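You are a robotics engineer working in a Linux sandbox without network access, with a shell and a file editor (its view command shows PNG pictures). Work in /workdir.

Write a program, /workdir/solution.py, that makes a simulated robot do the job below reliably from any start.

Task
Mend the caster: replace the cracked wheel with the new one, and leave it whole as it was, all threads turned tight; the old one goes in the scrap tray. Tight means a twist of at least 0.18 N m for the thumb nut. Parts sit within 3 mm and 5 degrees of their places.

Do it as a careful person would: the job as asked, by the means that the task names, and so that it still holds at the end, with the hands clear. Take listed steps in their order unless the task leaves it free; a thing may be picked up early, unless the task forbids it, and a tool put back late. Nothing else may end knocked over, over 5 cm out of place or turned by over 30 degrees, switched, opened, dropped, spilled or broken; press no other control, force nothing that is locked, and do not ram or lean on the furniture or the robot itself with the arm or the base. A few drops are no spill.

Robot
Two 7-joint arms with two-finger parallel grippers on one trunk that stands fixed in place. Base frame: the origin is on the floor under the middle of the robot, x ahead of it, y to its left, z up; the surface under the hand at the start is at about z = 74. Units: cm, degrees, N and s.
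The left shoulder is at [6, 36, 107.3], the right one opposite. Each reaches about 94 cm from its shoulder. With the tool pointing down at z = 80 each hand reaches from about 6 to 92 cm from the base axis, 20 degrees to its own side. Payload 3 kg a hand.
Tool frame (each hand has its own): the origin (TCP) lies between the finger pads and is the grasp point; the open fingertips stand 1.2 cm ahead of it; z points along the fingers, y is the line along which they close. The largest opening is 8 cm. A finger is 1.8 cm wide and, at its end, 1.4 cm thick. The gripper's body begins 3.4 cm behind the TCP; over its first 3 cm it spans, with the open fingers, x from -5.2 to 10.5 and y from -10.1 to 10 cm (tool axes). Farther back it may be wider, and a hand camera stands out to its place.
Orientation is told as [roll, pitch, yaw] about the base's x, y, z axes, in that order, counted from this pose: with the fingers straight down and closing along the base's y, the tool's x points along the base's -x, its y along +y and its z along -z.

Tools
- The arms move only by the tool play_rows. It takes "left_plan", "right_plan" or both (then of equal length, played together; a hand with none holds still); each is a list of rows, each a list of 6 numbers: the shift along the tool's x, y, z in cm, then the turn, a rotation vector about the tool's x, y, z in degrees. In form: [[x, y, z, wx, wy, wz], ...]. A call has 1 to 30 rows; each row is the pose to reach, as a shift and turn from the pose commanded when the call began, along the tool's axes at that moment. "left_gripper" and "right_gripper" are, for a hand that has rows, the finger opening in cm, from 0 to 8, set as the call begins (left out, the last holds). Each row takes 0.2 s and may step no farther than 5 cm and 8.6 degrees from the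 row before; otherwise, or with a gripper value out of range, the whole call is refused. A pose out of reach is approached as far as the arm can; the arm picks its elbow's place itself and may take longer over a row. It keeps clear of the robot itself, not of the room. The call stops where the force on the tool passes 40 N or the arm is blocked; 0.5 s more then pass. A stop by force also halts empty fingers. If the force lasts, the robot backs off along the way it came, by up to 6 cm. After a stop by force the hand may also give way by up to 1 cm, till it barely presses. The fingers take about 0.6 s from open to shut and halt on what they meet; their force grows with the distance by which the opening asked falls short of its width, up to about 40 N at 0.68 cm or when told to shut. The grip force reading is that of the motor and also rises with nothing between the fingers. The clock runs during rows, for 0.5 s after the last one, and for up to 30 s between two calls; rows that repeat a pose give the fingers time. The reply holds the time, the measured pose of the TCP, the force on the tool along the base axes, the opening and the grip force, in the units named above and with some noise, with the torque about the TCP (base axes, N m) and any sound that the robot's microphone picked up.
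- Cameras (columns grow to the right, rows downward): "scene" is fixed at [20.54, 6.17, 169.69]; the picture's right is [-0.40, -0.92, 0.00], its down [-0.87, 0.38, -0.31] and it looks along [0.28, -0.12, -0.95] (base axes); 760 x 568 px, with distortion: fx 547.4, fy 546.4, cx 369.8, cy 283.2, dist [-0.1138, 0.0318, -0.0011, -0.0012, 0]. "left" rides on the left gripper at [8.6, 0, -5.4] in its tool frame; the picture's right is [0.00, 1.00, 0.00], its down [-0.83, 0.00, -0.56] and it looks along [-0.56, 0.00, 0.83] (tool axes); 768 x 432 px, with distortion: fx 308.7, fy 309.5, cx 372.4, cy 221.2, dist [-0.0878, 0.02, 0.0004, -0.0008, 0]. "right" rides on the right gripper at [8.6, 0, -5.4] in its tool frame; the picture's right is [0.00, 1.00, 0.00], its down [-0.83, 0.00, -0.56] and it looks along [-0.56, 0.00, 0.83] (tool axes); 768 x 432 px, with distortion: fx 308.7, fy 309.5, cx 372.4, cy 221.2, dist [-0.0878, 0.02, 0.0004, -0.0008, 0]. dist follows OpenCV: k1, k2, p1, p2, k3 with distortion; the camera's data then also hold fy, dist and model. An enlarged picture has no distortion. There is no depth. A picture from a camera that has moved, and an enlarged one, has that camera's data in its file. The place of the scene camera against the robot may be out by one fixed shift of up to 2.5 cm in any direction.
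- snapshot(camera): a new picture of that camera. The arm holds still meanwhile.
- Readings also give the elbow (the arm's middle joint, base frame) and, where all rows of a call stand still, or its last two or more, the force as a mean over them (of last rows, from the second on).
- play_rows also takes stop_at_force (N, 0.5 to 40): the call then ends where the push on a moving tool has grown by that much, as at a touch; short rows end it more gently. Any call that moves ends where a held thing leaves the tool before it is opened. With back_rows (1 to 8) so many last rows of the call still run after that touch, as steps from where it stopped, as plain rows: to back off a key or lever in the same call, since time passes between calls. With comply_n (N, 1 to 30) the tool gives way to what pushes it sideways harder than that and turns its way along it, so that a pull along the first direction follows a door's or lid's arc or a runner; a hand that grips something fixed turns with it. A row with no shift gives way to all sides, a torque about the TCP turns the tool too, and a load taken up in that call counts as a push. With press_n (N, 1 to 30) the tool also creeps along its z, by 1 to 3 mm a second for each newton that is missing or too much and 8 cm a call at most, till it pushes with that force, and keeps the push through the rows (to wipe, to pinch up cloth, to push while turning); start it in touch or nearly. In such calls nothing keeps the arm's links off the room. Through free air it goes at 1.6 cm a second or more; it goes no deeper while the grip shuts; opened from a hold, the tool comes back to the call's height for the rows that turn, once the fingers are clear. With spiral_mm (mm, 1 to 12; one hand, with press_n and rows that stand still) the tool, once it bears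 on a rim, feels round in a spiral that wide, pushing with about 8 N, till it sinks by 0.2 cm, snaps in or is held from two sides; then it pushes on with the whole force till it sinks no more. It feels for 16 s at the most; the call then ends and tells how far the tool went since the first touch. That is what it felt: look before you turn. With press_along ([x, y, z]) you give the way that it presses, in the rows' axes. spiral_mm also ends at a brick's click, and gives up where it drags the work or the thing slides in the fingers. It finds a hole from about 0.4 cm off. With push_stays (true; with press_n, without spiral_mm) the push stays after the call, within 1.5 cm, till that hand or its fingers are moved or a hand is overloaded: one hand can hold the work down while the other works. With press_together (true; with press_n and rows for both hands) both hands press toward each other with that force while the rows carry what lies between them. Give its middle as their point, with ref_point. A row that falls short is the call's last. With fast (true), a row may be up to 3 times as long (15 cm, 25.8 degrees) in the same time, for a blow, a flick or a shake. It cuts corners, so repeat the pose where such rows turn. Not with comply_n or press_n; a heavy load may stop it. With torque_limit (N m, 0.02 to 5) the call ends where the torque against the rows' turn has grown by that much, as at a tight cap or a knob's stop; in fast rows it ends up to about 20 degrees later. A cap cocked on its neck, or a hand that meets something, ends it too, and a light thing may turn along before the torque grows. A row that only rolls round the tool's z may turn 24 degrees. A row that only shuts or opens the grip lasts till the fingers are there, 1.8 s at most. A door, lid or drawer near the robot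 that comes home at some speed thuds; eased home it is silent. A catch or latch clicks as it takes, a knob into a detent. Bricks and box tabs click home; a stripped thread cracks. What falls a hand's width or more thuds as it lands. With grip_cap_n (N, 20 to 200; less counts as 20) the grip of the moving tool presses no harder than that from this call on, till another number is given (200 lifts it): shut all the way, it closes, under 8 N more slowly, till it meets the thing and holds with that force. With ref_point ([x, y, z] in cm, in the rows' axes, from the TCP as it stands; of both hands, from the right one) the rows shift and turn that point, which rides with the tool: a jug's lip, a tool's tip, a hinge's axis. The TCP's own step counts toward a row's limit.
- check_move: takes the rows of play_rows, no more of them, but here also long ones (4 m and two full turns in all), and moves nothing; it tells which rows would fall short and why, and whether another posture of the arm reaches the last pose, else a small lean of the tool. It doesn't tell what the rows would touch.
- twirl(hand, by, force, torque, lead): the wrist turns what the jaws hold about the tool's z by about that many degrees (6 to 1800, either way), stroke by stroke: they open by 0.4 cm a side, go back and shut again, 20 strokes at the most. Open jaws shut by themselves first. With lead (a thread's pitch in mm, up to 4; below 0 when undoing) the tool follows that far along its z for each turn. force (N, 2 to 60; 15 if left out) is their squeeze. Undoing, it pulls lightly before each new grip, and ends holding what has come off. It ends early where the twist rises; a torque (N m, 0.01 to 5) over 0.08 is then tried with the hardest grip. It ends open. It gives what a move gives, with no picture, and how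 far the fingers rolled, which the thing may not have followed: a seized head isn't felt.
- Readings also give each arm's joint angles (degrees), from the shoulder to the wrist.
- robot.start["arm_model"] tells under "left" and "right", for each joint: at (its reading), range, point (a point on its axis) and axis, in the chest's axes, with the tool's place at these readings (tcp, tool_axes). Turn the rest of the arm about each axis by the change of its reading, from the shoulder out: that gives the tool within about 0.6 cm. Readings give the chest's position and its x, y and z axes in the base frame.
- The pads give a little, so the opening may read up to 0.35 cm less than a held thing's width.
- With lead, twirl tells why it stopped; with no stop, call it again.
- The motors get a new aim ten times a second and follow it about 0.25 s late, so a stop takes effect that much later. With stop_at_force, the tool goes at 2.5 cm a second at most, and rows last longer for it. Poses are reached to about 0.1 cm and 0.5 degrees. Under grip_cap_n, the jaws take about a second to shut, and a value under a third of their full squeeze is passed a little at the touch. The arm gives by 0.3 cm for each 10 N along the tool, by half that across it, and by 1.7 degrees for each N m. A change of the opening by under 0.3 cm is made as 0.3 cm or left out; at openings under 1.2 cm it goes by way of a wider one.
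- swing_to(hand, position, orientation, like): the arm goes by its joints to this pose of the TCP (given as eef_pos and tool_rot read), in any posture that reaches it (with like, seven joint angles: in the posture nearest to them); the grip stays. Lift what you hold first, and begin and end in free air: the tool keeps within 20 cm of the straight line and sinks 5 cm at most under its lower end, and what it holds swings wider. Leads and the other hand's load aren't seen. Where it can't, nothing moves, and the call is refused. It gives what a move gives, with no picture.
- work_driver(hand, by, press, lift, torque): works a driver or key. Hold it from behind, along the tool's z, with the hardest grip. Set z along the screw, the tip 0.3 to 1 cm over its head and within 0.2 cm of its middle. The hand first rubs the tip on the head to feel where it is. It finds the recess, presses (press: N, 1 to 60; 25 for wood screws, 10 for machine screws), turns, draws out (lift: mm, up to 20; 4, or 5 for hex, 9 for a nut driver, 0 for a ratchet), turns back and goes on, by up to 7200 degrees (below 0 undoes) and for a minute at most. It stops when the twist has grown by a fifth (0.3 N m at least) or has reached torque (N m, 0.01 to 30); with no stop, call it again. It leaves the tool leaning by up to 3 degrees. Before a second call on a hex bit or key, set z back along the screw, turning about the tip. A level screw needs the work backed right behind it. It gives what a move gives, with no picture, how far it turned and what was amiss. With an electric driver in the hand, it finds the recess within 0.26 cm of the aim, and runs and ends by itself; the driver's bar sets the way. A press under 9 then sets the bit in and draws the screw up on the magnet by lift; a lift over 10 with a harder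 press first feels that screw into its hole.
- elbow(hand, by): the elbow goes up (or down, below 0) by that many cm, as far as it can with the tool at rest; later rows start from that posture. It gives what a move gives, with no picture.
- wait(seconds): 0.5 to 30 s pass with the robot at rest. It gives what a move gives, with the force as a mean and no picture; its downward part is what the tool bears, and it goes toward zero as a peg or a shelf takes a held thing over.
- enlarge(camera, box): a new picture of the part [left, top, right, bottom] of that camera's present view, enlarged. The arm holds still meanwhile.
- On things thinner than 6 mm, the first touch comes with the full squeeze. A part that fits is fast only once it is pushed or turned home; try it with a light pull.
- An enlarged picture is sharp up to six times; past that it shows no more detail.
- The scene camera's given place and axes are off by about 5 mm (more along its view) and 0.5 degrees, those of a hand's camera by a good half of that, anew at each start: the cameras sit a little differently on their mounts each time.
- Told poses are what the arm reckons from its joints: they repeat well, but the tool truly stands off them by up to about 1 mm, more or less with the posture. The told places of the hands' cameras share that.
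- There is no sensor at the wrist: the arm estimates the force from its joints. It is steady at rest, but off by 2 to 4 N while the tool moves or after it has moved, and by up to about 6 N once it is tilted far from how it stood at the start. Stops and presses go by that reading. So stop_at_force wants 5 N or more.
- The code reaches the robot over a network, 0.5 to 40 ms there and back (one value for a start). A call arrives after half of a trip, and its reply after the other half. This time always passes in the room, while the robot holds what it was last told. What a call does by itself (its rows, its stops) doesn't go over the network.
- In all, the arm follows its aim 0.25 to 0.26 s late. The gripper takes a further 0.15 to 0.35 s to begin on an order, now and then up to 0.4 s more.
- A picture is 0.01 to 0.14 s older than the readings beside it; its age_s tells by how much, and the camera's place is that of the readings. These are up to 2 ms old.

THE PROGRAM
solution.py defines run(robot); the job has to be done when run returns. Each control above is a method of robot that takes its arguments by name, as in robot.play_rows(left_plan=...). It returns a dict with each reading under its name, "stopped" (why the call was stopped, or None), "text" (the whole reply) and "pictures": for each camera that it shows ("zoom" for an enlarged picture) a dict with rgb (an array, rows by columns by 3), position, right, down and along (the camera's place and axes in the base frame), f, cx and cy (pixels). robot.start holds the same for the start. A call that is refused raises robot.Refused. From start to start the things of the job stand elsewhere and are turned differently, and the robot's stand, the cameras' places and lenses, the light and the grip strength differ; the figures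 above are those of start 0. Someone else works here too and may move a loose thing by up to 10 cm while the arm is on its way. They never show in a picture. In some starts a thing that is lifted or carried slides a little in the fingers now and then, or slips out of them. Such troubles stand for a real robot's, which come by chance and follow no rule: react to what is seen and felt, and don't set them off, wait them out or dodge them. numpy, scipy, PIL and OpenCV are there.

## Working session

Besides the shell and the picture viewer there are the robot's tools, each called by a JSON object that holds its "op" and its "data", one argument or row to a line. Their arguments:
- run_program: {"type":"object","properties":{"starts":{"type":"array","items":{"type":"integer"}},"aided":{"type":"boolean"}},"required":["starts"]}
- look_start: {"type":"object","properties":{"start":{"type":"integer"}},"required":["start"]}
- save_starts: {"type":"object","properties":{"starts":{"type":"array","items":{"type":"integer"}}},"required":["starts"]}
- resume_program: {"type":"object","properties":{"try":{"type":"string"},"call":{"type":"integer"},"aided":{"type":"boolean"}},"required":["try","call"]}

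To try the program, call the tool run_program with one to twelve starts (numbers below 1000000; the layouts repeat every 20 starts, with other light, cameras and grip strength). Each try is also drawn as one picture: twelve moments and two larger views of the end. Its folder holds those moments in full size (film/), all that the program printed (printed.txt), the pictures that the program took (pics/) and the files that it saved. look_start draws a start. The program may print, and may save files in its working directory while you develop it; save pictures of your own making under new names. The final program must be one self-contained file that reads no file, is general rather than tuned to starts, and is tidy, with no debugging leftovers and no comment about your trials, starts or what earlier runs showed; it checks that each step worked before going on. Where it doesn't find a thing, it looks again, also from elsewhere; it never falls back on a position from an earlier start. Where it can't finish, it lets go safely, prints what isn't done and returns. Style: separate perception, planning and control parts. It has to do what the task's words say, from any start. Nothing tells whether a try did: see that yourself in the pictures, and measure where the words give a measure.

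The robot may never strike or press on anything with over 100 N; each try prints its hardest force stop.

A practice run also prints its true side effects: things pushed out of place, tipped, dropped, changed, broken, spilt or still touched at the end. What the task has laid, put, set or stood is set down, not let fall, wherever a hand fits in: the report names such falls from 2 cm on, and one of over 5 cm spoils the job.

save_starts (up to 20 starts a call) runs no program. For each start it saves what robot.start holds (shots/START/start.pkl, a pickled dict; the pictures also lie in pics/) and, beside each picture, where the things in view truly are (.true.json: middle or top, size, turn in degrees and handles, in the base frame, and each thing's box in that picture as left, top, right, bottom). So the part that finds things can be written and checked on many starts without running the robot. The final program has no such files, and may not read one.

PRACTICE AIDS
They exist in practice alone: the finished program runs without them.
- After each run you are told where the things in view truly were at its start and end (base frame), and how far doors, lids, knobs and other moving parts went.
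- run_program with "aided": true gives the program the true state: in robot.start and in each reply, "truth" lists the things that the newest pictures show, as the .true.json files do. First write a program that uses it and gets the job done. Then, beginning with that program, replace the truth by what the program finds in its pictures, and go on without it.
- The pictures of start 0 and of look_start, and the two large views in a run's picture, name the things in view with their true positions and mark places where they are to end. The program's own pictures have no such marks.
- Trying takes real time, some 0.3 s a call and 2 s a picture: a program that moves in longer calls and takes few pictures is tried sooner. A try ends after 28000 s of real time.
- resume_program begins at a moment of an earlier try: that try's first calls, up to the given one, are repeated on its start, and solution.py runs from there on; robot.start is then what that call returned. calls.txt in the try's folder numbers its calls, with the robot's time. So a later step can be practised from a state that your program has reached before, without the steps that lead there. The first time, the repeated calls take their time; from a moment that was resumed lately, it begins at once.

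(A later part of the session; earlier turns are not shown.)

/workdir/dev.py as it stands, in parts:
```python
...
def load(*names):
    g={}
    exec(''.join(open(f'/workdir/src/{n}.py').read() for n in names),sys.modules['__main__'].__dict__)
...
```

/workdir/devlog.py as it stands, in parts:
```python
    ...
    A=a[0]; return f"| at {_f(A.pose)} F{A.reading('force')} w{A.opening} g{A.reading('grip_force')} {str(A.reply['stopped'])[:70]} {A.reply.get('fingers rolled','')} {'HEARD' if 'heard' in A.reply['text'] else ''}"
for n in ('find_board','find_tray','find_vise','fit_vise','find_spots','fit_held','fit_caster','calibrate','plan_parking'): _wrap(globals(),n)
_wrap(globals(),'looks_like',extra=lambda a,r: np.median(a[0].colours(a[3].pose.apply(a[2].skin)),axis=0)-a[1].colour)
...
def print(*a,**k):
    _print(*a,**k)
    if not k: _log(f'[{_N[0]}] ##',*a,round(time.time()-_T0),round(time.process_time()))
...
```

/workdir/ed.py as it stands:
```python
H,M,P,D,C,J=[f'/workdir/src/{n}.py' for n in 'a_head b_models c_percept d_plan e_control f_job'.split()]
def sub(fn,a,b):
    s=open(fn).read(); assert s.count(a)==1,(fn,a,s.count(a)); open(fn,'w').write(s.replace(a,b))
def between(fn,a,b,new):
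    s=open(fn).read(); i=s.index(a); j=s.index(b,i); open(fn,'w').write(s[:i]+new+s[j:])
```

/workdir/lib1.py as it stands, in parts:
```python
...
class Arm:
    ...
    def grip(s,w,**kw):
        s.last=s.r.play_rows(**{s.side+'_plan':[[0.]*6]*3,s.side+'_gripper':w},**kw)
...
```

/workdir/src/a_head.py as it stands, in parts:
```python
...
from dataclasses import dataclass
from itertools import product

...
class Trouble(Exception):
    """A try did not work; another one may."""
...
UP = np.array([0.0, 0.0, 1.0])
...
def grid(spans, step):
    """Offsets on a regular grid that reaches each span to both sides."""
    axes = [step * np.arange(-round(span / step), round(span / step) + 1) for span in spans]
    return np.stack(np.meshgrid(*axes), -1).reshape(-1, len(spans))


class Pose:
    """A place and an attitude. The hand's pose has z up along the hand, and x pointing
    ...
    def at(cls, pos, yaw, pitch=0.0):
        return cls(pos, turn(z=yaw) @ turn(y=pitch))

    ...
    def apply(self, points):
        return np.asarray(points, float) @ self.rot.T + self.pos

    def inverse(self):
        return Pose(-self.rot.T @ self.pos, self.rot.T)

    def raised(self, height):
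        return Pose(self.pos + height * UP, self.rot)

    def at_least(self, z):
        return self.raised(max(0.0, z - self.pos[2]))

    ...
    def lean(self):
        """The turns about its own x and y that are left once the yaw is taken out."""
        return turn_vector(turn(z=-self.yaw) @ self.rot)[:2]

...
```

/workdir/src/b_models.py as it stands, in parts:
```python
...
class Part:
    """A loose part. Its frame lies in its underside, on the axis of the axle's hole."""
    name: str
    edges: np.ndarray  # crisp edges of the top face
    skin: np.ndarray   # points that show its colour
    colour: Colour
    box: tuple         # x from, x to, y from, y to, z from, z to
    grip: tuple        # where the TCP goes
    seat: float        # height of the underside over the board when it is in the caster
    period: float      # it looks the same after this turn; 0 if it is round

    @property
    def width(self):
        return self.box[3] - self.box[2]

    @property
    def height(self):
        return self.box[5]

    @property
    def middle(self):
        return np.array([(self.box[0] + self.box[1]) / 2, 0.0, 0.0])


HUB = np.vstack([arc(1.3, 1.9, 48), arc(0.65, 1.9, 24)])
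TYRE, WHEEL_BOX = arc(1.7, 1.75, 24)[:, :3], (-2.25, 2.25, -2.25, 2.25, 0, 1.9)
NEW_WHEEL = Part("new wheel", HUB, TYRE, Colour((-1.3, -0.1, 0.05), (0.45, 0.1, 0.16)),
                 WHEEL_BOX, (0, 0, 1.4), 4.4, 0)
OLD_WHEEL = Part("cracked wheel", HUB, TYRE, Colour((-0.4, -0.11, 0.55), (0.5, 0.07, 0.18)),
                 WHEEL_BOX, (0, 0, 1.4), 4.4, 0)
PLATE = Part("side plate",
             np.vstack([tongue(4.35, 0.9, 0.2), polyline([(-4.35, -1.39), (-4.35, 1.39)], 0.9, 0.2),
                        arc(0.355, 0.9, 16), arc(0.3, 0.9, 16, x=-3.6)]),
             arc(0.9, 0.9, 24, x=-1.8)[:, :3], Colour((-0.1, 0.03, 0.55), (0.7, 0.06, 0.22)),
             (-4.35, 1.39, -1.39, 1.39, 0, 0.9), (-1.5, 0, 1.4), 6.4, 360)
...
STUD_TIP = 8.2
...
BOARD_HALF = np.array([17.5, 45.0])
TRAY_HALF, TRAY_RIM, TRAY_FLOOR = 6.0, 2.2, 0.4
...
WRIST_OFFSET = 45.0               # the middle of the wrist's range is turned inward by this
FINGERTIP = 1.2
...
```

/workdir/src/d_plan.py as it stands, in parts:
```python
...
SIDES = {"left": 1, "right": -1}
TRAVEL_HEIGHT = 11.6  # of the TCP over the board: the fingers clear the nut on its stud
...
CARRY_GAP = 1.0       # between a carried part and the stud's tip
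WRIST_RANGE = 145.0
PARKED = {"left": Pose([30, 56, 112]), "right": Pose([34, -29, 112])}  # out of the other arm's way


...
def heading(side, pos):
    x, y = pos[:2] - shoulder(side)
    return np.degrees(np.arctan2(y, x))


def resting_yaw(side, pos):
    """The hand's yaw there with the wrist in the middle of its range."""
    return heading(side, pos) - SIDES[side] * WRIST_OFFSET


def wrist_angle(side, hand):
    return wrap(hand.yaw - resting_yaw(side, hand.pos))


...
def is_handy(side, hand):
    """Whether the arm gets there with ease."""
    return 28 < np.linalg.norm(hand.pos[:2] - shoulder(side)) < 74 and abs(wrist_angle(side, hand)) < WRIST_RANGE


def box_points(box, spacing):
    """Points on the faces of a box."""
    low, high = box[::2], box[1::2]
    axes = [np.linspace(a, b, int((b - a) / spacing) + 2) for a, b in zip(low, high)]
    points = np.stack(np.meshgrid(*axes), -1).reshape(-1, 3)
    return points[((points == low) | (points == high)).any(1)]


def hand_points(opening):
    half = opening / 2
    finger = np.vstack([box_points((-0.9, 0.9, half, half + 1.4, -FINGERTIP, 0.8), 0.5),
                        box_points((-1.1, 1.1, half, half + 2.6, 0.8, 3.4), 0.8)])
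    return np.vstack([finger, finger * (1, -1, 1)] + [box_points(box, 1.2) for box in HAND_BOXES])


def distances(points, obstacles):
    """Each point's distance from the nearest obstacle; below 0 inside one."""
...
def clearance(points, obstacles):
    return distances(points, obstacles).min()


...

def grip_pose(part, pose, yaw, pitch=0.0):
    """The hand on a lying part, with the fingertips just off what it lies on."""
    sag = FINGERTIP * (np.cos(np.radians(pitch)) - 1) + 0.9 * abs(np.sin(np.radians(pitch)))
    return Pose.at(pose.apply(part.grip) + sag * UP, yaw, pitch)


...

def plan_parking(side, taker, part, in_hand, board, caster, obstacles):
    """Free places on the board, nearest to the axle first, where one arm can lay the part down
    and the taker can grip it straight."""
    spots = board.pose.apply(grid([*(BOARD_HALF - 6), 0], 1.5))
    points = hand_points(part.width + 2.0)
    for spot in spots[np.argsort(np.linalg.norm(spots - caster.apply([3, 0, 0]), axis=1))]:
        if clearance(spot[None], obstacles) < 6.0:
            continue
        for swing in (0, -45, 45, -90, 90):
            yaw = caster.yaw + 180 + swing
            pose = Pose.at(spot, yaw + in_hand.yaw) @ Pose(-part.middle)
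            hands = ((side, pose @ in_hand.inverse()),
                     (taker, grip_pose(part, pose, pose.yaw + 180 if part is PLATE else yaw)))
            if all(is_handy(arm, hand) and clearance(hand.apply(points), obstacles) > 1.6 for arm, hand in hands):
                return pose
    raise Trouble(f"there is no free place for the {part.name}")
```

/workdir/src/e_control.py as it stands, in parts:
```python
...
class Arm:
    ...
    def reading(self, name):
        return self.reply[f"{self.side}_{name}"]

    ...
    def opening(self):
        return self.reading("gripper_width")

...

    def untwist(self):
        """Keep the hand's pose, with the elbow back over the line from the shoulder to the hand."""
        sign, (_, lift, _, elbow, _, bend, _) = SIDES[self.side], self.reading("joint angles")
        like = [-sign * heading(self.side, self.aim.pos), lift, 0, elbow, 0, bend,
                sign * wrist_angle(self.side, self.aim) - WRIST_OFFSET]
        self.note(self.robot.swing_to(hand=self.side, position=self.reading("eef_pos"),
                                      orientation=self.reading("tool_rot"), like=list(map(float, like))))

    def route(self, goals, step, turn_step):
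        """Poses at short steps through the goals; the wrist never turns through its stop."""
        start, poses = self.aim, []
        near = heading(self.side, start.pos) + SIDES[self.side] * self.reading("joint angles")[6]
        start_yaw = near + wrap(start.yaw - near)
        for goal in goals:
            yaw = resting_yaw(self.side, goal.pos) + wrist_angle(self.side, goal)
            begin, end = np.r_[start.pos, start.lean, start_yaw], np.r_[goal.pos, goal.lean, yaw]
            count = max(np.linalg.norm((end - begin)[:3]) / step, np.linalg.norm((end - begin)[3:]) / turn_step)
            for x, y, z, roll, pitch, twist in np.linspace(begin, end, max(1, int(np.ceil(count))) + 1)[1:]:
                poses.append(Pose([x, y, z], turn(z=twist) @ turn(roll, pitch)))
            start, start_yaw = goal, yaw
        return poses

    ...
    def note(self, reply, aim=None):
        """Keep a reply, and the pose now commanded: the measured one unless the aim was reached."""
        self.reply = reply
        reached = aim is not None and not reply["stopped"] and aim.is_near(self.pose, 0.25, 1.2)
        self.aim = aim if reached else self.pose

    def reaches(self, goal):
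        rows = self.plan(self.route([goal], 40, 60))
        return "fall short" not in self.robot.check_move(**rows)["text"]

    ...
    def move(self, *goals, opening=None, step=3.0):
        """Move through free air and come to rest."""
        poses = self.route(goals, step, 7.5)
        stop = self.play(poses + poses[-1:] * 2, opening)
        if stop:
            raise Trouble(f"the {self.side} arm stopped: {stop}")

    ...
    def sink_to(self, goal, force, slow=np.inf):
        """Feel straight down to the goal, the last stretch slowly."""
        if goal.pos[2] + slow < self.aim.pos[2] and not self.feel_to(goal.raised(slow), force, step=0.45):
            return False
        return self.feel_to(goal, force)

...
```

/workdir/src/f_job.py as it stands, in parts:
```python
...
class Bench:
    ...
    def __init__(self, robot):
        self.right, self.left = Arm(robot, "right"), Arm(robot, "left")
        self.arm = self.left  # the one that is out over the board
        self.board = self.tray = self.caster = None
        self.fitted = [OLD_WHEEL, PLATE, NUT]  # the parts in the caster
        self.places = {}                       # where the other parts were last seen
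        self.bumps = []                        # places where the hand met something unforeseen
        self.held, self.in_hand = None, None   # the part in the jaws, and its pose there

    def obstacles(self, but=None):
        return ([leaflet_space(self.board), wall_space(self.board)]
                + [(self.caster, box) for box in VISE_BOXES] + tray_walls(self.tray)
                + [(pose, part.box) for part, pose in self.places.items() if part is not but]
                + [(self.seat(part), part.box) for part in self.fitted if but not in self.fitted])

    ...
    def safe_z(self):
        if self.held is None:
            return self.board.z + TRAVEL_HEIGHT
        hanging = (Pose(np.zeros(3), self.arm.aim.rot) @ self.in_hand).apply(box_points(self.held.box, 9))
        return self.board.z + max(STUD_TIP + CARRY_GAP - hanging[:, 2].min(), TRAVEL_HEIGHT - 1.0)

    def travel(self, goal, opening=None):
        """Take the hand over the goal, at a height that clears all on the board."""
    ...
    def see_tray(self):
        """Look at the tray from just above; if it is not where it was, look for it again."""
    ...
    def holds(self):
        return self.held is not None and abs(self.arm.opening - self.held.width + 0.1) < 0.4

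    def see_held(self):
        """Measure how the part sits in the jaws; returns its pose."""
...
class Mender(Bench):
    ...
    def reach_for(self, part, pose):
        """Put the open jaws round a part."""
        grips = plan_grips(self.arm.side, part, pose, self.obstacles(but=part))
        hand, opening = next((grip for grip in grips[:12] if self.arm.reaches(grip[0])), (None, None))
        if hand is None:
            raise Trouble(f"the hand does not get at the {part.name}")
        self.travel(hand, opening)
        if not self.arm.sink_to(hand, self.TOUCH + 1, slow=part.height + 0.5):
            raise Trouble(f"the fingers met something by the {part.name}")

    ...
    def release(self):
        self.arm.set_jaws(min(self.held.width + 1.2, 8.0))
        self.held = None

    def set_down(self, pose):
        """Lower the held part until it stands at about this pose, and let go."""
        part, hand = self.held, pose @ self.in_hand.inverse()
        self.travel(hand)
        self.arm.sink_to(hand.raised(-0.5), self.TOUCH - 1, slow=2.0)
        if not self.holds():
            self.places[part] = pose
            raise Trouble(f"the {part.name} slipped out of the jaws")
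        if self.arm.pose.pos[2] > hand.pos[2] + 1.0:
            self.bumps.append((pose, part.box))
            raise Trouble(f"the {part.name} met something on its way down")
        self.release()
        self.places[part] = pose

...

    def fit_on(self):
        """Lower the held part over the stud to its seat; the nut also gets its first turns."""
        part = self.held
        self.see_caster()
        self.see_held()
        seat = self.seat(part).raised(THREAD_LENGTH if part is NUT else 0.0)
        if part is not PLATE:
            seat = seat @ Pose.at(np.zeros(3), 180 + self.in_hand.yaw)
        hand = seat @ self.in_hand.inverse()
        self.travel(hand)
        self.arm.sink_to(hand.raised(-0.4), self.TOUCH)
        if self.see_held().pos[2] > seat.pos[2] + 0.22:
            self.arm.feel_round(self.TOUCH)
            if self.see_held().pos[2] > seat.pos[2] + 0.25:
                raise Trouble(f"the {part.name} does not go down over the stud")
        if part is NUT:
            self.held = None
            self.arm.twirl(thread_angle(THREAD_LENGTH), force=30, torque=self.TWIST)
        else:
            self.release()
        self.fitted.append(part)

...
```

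View /workdir/tmp/a.png

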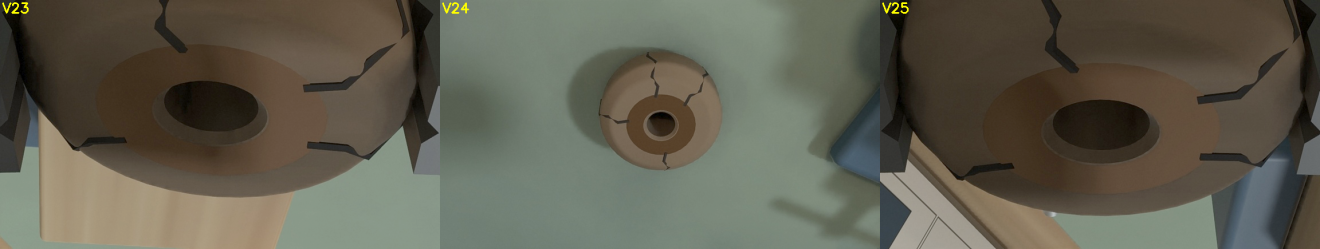

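```bash
cd /workdir && python3 - <<'EOF'
from ed import *
sub(D,'"right": Pose([34, -29, 112])','"right": Pose([48, -28, 112])')
between(C,'    def untwist','    def route','''    def untwist(self):
        """Put the wrist in the middle of its range, and the elbow over the line from shoulder to hand."""
        self.move(Pose.at(self.aim.pos, resting_yaw(self.side, self.aim.pos)))
        if self.is_twisted:
            like = np.array(self.reading("joint angles"))
            like[::2] = -SIDES[self.side] * heading(self.side, self.aim.pos), 0, 0, -WRIST_OFFSET
            self.note(self.robot.swing_to(hand=self.side, position=self.reading("eef_pos"),
                                          orientation=self.reading("tool_rot"), like=like.tolist()))

''')
sub(D,'WRIST_RANGE = 145.0\n','WRIST_RANGE = 145.0\nPITCHES = (-25, -12, 0, 12, 25, 45)  # leans at which the hand\'s body still clears the board\n')
between(D,'def grip_pose','def plan_parking','''def is_level(pose):
    return pose.tilt < 8


def tip_of(pose):
    """How far a pose's z axis is turned about y."""
    return np.degrees(np.arctan2(pose.rot[0, 2], pose.rot[2, 2]))


def underside(part, pose):
    return pose.apply(box_points(part.box, 9))[:, 2].min()


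def grip_pose(part, pose, yaw, pitch=0.0):
    """The hand on a lying part, with the fingertips just off what it lies on."""
    reach = FINGERTIP * np.cos(np.radians(pitch)) + 0.9 * abs(np.sin(np.radians(pitch)))
    if is_level(pose):
        return Pose.at(pose.apply(part.grip) + (reach - FINGERTIP) * UP, yaw, pitch)
    return Pose.at(pose.apply(part.centre), yaw, pitch).at_least(underside(part, pose) + reach + 0.4)


def grip_yaws(part, pose):
    """The hand's yaws, with their costs, at which the jaws close across a part; and its width there."""
    if part is PLATE:
        lengthwise = abs(pose.rot[2, 1]) > abs(pose.rot[2, 0]) + 0.2
        line, width = (pose.rot[:, 0], part.length) if lengthwise else (pose.rot[:, 1], part.width)
    elif abs(pose.rot[2, 2]) < 0.98:
        line, width = np.cross(UP, pose.rot[:, 2]), part.width
    else:
        first, step = np.degrees(np.arctan2(*pose.rot[1::-1, 0])), part.period or 10
        return dict.fromkeys(first + np.arange(step / 2, 360, step), 0.0), part.width
    yaw = np.degrees(np.arctan2(line[1], line[0]))
    return {yaw + 90: 0.0, yaw - 90: 0.8 if is_level(pose) else 0.0}, width


def plan_grips(side, part, pose, obstacles):
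    """Grips on a part, each a pose of the hand, the part's width and the opening. Those come
    first that have most room and let the hand set the part level."""
    yaws, width = grip_yaws(part, pose)
    options = []
    for spare, spare_cost in ((2.0, 0.0), (0.9, 0.7)):
        points = hand_points(width + spare)
        for (yaw, cost), pitch in product(yaws.items(), PITCHES):
            hand = grip_pose(part, pose, yaw, pitch)
            roll = abs(wrist_angle(side, hand))
            room = clearance(hand.apply(points), obstacles) if roll < WRIST_RANGE else 0.0
            if room > 0.15:
                needed = -tip_of(hand.inverse() @ pose)
                cost += max(needed - PITCHES[-1], PITCHES[0] - needed, 0) / 10 + spare_cost + roll / 1000
                options.append((min(room, 1.5) - cost - 0.8 * bool(pitch) - abs(pitch) / 100, hand, width, width + spare))
    return [option[1:] for option in sorted(options, key=lambda option: -option[0])]


def setting_pose(part, in_hand, spot, yaw):
    """The hand's pose that stands its load on a spot, as level as the hand can lean."""
    hand = Pose.at(np.zeros(3), yaw, np.clip(-tip_of(in_hand), PITCHES[0], PITCHES[-1]))
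    lowest = min(underside(part, hand @ in_hand), hand.apply(hand_points(0))[:, 2].min())
    return Pose(spot - [*(hand @ in_hand).apply(part.centre)[:2], lowest], hand.rot)


''')
between(D,'def plan_parking','    raise Trouble(f"there is no free','''def plan_parking(side, taker, part, in_hand, board, near, obstacles):
    """Poses of the hand, the nearest first, that lay its load on a free place of the board where
    the taker can grip it straight."""
    spots = board.pose.apply(grid([*(BOARD_HALF - 6), 0], 1.5))
    spots = spots[distances(spots, obstacles) >= 6.0]
    points = hand_points(part.width + 2.0)
    for spot in spots[np.argsort(np.linalg.norm(spots - near.pos, axis=1))]:
        for yaw in near.yaw + np.array([0, -45, 45, -90, 90]):
            hand = setting_pose(part, in_hand, spot, yaw)
            retake = Pose.at(spot + FINGERTIP * UP, (hand @ in_hand).yaw + 180 if part is PLATE else yaw)
            if all(is_handy(arm, pose) and clearance(pose.apply(points), obstacles) > 1.6
                   for arm, pose in ((side, hand), (taker, retake))):
                yield hand
''')
sub(D,'''    raise Trouble(f"there is no free place for the {part.name}")
''','')
sub(M,'''    @property
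    def height(self):''','''    @property
    def length(self):
        return self.box[1] - self.box[0]

    @property
    def height(self):''')
sub(M,'''0.0, 0.0])


HUB''','''0.0, 0.0])

    @property
    def centre(self):
        return self.middle + self.height / 2 * UP


HUB''')
sub(H,'from itertools import product','from itertools import islice, product')
sub(J,'''        self.held, self.in_hand = None, None   # the part in the jaws, and its pose there
''','''        self.held = self.in_hand = self.span = None  # the part in the jaws, its pose and width there
''')
sub(J,'''        hanging = (Pose(np.zeros(3), self.arm.aim.rot) @ self.in_hand).apply(box_points(self.held.box, 9))
        return self.board.z + max(STUD_TIP + CARRY_GAP - hanging[:, 2].min(), TRAVEL_HEIGHT - 1.0)
''','''        hanging = -underside(self.held, Pose(np.zeros(3), self.arm.aim.rot) @ self.in_hand)
        return self.board.z + max(STUD_TIP + CARRY_GAP + hanging, TRAVEL_HEIGHT - 1.0)
''')
sub(J,'abs(self.arm.opening - self.held.width + 0.1) < 0.4','abs(self.arm.opening - self.span + 0.1) < 0.4')
sub(J,'''        hand, opening = next((grip for grip in grips[:12] if self.arm.reaches(grip[0])), (None, None))
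        if hand is None:
            raise Trouble(f"the hand does not get at the {part.name}")
        self.travel(hand, opening)
''','''        grip = next((grip for grip in grips[:12] if self.arm.reaches(grip[0])), None)
        if grip is None:
            raise Trouble(f"the hand does not get at the {part.name}")
        hand, self.span, opening = grip
        self.travel(hand, opening)
''')
sub(J,'min(self.held.width + 1.2, 8.0)','min(self.span + 1.2, 8.0)')
between(J,'    def set_down','    def fit_on','''    def set_down(self, hand):
        """Lower the held part until it stands, with the hand at about this pose, and let go."""
        part, pose = self.held, hand @ self.in_hand
        self.travel(hand)
        self.places[part] = pose
        self.arm.sink_to(hand.raised(-0.8), self.TOUCH - 1, slow=2.3)
        if not self.holds():
            raise Trouble(f"the {part.name} slipped out of the jaws")
        if self.arm.pose.pos[2] > hand.pos[2] + 1.2:
            self.bumps.append((self.places.pop(part), part.box))
            raise Trouble(f"the {part.name} met something on its way down")
        self.release()

    def lay_aside(self, taker=None):
        """Lay the held part on the board: by the axle, or by the tray if the left arm is to take it."""
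        taker = taker or self.right
        near = self.caster @ Pose.at([3, 0, 0], 180) if taker is self.right else Pose(self.tray.pos)
        hands = plan_parking(self.arm.side, taker.side, self.held, self.in_hand, self.board, near,
                             self.obstacles() + self.bumps)
        hand = next(filter(self.arm.reaches, islice(hands, 30)), None)
        if hand is None:
            raise Trouble(f"there is no free place for the {self.held.name}")
        self.set_down(hand)

    def lay_in_tray(self):
        self.see_tray()
        self.see_held()
        self.set_down(setting_pose(self.held, self.in_hand, self.tray.pos + TRAY_FLOOR * UP, self.arm.aim.yaw))

''')
sub('devlog.py',",'plan_parking')",")")
EOF
grep -E "calibrate|find_board|find_tray|Done|set_down|looks_like.*True" runs/025_start64/log.txt | cut -c1-200 | head -20; python3 -c "
import json;d=json.load(open('/workdir/shots/0/pics/000_right.true.json'));print([t for t in d['things'] if 'nut' in t['name']])"
```

```text
[4]     find_board V2 -> B(P([ 59.16 -11.8   74.9 ] y0.6 t0.0) [ 4.45  0.13 -0.17]) 
[7]     find_board V3 -> B(P([ 59.25 -11.97  74.9 ] y0.5 t0.0) [ 4.48  0.13 -0.17]) 
[7]     find_tray V3 -> P([50.12 12.37 74.9 ] y0.0 t0.0) 
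[27]     calibrate [V5, V6, V7, V8, V9, V10] thumb nut P([ 55.44 -18.01  82.2 ] y-99.8 t0.0) -> [[-0.08  0.18 -0.11 -0.24  0.17 -0.25], P([ 55.75 -18.15  82.34] y-100.0 t0.0)] 
[30]     find_tray V11 -> P([50.37 12.5  75.04] y0.0 t0.0) 
[34]     looks_like V13 new wheel Fit(P([ 72.47 -13.25  75.02] y0.0 t0.0) s1.00) -> True [-1.09 -0.12  0.02]
[34] ## Done: find the caster, the tray and the new wheel. 58 5
[36]     looks_like V14 thumb nut Fit(P([ 55.8  -18.18  82.28] y-99.6 t0.0) s0.98) -> True [-0.61  0.22  1.17]
[48]     looks_like V15 thumb nut Fit(P([ 55.73 -18.16  82.58] y-100.8 t0.0) s0.97) -> True [-0.82  0.25  1.27]
[60]     looks_like V16 thumb nut Fit(P([ 55.73 -18.16  82.8 ] y-99.5 t0.0) s0.98) -> True [-0.63  0.21  1.19]
[76] > set_down P([ 53.39 -27.02  75.04] y65.6 t0.0)
[84]     find_tray V19 -> P([50.38 12.5  75.04] y0.0 t0.0) 
[88]     looks_like V21 thumb nut Fit(P([ 54.54 -24.61  75.  ] y10.4 t0.0) s0.77) -> True [-0.5   0.22  1.2 ]
[88] ## Done: take off the thumb nut. 473 10
[90]     looks_like V22 side plate Fit(P([ 55.71 -18.17  81.44] y-100.0 t0.0) s0.90) -> True [-0.27  0.02  0.47]
[97] > set_down P([ 64.73 -25.12  75.04] y-54.0 t0.0)
[107]     looks_like V24 side plate Fit(P([ 64.7  -25.21  75.04] y-54.4 t0.0) s1.00) -> True [-0.14  0.03  0.51]
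[107] ## Done: take off the side plate. 515 13
[109]     looks_like V25 cracked wheel Fit(P([ 55.72 -18.16  79.38] y-99.9 t0.0) s0.89) -> True [-0.41 -0.1   0.48]
[119]     find_tray V27 -> P([50.62 12.75 75.04] y0.0 t0.0) 
[{'name': 'thumb nut', 'centre': [52.8, -8.8, 83.0], 'size': [2.7, 2.6, 1.6], 'yaw': -95.0, 'tilt': 0, 'foot_top_z': [82.2, 83.8], 'box': [499, 152, 529, 182]}]
```

```bash
cd /workdir && ls && wc -l src/*.py && cat build.sh && cat src/a_head.py src/b_models.py
```

```text
build.sh
dev.py
devlib.py
devlog.py
e1.py
e10.py
e2.py
e3.py
e4.py
e5.py
e6.py
e7.py
e8.py
e9.py
ed.py
fit1.py
fit2.py
fit3.py
fit4.py
fit5.py
js.py
lib0.py
lib1.py
mont.py
mshots.py
pics
runs
shots
solution.py
src
src_v1
st1.py
start0
t1.py
t2.py
t3.py
t4.py
t5.py
t6.py
tmp
vis0.py
vv.py
  100 src/a_head.py
  142 src/b_models.py
  334 src/c_percept.py
  192 src/d_plan.py
  127 src/e_control.py
  448 src/f_job.py
 1343 total
#!/bin/bash
cd /workdir; cat src/a_head.py src/b_models.py src/c_percept.py src/d_plan.py src/e_control.py src/f_job.py "$@" > solution.py; python3 -c "import ast;ast.parse(open('solution.py').read())"; wc -l solution.py
"""Mend the caster: swap its cracked wheel for the new one and tighten the thumb nut.

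Lengths are in cm, angles in degrees. The file has five parts: geometry, models of the
things, perception, planning, control; the job itself comes last.
"""
from dataclasses import dataclass
from itertools import islice, product

import cv2
import numpy as np
from scipy.ndimage import map_coordinates
from scipy.optimize import least_squares
from scipy.sparse.csgraph import dijkstra
from scipy.spatial.transform import Rotation


class Trouble(Exception):
    """A try did not work; another one may."""


class Stuck(Exception):
    """The job cannot go on."""


# ======================================================================================
# Geometry
# ======================================================================================

UP = np.array([0.0, 0.0, 1.0])


def turn(x=0.0, y=0.0, z=0.0):
    """The rotation matrix of a rotation vector."""
    return Rotation.from_rotvec([x, y, z], degrees=True).as_matrix()


def turn_vector(rot):
    return Rotation.from_matrix(rot).as_rotvec(degrees=True)


def wrap(angle, period=360.0):
    return (angle + period / 2) % period - period / 2


def grid(spans, step):
    """Offsets on a regular grid that reaches each span to both sides."""
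    axes = [step * np.arange(-round(span / step), round(span / step) + 1) for span in spans]
    return np.stack(np.meshgrid(*axes), -1).reshape(-1, len(spans))


class Pose:
    """A place and an attitude. The hand's pose has z up along the hand, and x pointing
    away from the camera."""

    def __init__(self, pos, rot=None):
        self.pos = np.array(pos, float)
        self.rot = np.eye(3) if rot is None else rot

    @classmethod
    def at(cls, pos, yaw, pitch=0.0):
        return cls(pos, turn(z=yaw) @ turn(y=pitch))

    def __matmul__(self, other):
        return Pose(self.apply(other.pos), self.rot @ other.rot)

    def apply(self, points):
        return np.asarray(points, float) @ self.rot.T + self.pos

    def inverse(self):
        return Pose(-self.rot.T @ self.pos, self.rot.T)

    def raised(self, height):
        return Pose(self.pos + height * UP, self.rot)

    def at_least(self, z):
        return self.raised(max(0.0, z - self.pos[2]))

    def is_near(self, other, distance, angle):
        return (np.linalg.norm(self.pos - other.pos) <= distance
                and np.linalg.norm(turn_vector(self.rot.T @ other.rot)) <= angle)

    def nudged(self, change):
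        return Pose(self.pos + change[:3], turn(*change[3:]) @ self.rot)

    @property
    def yaw(self):
        """The twist about the vertical, apart from any lean."""
        rot = self.rot
        return np.degrees(np.arctan2(rot[1, 0] - rot[0, 1], rot[0, 0] + rot[1, 1]))

    @property
    def lean(self):
        """The turns about its own x and y that are left once the yaw is taken out."""
        return turn_vector(turn(z=-self.yaw) @ self.rot)[:2]

    @property
    def tilt(self):
        return np.degrees(np.arccos(np.clip(self.rot[2, 2], -1, 1)))


# ======================================================================================
# Models: edges are rows of a point and its tangent
# ======================================================================================

def arc(radius, z, count, x=0.0, start=0.0, end=360.0):
    a = np.radians(start + (np.arange(count) + 0.5) / count * (end - start))
    return np.c_[x + radius * np.cos(a), radius * np.sin(a), np.full(count, z),
                 -np.sin(a), np.cos(a), np.zeros(count)]


def polyline(corners, z, spacing):
    """Edges along the straight lines through these (x, y) corners."""
    rows = []
    for start, end in zip(corners[:-1], corners[1:]):
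        start, span = np.array([*start, z]), np.append(np.subtract(end, start), 0.0)
        count = max(1, round(np.linalg.norm(span) / spacing))
        along = (np.arange(count)[:, None] + 0.5) / count
        rows.append(np.c_[start + along * span, np.tile(span / np.linalg.norm(span), (count, 1))])
    return np.vstack(rows)


def rectangle(x0, x1, y0, y1, z, spacing):
    return polyline([(x0, y0), (x1, y0), (x1, y1), (x0, y1), (x0, y0)], z, spacing)


def dodecagon(radius, z, spacing):
    a = np.radians(np.arange(13) * 30.0)
    return polyline(radius * np.c_[np.cos(a), np.sin(a)], z, spacing)


def tongue(length, z, spacing):
    """The rounded end and the two sides of a fork plate."""
    return np.vstack([arc(1.39, z, round(4.4 / spacing), start=-90, end=90),
                      polyline([(0, 1.39), (-length, 1.39)], z, spacing),
                      polyline([(0, -1.39), (-length, -1.39)], z, spacing)])


def placed(edges, pose):
    return np.c_[pose.apply(edges[:, :3]), edges[:, 3:] @ pose.rot.T]


@dataclass(frozen=True)
class Colour:
    """Lightness, greenness and warmth against the board's, and how much each may vary."""
    mean: tuple
    spread: tuple


@dataclass(frozen=True, eq=False)
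class Part:
    """A loose part. Its frame lies in its underside, on the axis of the axle's hole."""
    name: str
    edges: np.ndarray  # crisp edges of the top face
    skin: np.ndarray   # points that show its colour
    colour: Colour
    box: tuple         # x from, x to, y from, y to, z from, z to
    grip: tuple        # where the TCP goes
    seat: float        # height of the underside over the board when it is in the caster
    period: float      # it looks the same after this turn; 0 if it is round

    @property
    def width(self):
        return self.box[3] - self.box[2]

    @property
    def length(self):
        return self.box[1] - self.box[0]

    @property
    def height(self):
        return self.box[5]

    @property
    def middle(self):
        return np.array([(self.box[0] + self.box[1]) / 2, 0.0, 0.0])

    @property
    def centre(self):
        return self.middle + self.height / 2 * UP


HUB = np.vstack([arc(1.3, 1.9, 48), arc(0.65, 1.9, 24)])
TYRE, WHEEL_BOX = arc(1.7, 1.75, 24)[:, :3], (-2.25, 2.25, -2.25, 2.25, 0, 1.9)
NEW_WHEEL = Part("new wheel", HUB, TYRE, Colour((-1.3, -0.1, 0.05), (0.45, 0.1, 0.16)),
                 WHEEL_BOX, (0, 0, 1.4), 4.4, 0)
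OLD_WHEEL = Part("cracked wheel", HUB, TYRE, Colour((-0.4, -0.11, 0.55), (0.5, 0.07, 0.18)),
                 WHEEL_BOX, (0, 0, 1.4), 4.4, 0)
PLATE = Part("side plate",
             np.vstack([tongue(4.35, 0.9, 0.2), polyline([(-4.35, -1.39), (-4.35, 1.39)], 0.9, 0.2),
                        arc(0.355, 0.9, 16), arc(0.3, 0.9, 16, x=-3.6)]),
             arc(0.9, 0.9, 24, x=-1.8)[:, :3], Colour((-0.1, 0.03, 0.55), (0.7, 0.06, 0.22)),
             (-4.35, 1.39, -1.39, 1.39, 0, 0.9), (-1.5, 0, 1.4), 6.4, 360)
NUT = Part("thumb nut",
           np.vstack([dodecagon(1.2, 1.6, 0.2), dodecagon(1.35, 1.49, 0.2),
                      dodecagon(0.438, 1.6, 0.11), dodecagon(0.334, 1.495, 0.09)]),
           arc(0.8, 1.6, 24)[:, :3], Colour((-0.3, 0.2, 1.15), (0.8, 0.12, 0.4)),
           (-1.3, 1.3, -1.3, 1.3, 0, 1.6), (0, 0, 1.45), 7.3, 30)
THREAD_PITCH_MM = 1.0
THREAD_LENGTH = 0.6  # how far the nut goes down from its first turn to its seat


def thread_angle(length):
    """The turn that moves the nut so far along its thread."""
    return 360 * max(length, 0.0) / (THREAD_PITCH_MM / 10)


# The caster's frame lies on the board under the axle, with x pointing away from the vise.
STUD_TIP = 8.2
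STUD = arc(0.2, STUD_TIP, 20)
DOWEL = arc(0.14, 7.0, 12, x=-3.6)
STEP = polyline([(-4.3, 1.39), (-2.86, 1.39), (-2.86, -1.39), (-4.3, -1.39)], 6.33, 0.2)
LOWER_FORK = tongue(2.6, 4.3, 0.25)
VISE_COLOUR = Colour((-0.45, -0.09, -0.47), (0.6, 0.08, 0.15))
VISE_MIDDLE = np.array([-7.7, 0.7, 0.0])
VISE_OUTLINE = np.vstack([
    rectangle(-10.8, -4.7, -2.58, 2.58, 7.8, 0.4), LOWER_FORK[::2],
    rectangle(-13.5, -1.9, -6.05, 7.55, 0.5, 0.9), polyline([(-12.3, 9.25), (-4.7, 9.25)], 3.6, 0.6)])
VISE_BOXES = (
    (-13.5, -1.9, -6.1, 7.6, 0, 0.8), (-11.2, -5.2, -4.5, 4.5, 0, 5.7), (-11.2, -5.2, -4.5, 7.1, 0, 2.0),
    (-10.8, -4.4, -2.6, 2.6, 0, 7.8), (-9.6, -6.7, 4.4, 7.1, 0, 5.8), (-12.3, -4.7, 8.9, 9.6, 0, 4.0),
    (-8.9, -7.7, 7.0, 10.0, 0, 4.2), (-4.5, 1.4, -1.4, 1.4, 0, 7.3), (-0.4, 0.4, -0.4, 0.4, 0, STUD_TIP))


def caster_edges(fitted):
    """What shows of the open caster with these parts in it."""
    if PLATE in fitted:
        return np.vstack([STUD, DOWEL, placed(PLATE.edges, Pose(PLATE.seat * UP))])
    return np.vstack([STUD, DOWEL, STEP, arc(1.3, NEW_WHEEL.seat + NEW_WHEEL.height, 32) if fitted else LOWER_FORK])


BOARD_Z = 74.9  # roughly; the true height is measured
BOARD_HALF = np.array([17.5, 45.0])
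TRAY_HALF, TRAY_RIM, TRAY_FLOOR = 6.0, 2.2, 0.4

SHOULDER = np.array([6.0, 36.0])  # the left one
WRIST_OFFSET = 45.0               # the middle of the wrist's range is turned inward by this
FINGERTIP = 1.2
CAMERA_IN_HAND = np.array([-8.6, 0.0, 5.4])
HAND_BOXES = ((-2.2, 2.2, -10.1, 10.1, 3.4, 10), (2, 5.2, -2, 2, 4.4, 8.5), (-10.8, -2, -2.2, 2.2, 4.8, 8.5),
              (-5.5, 5.5, -5.5, 5.5, 9, 25))
```

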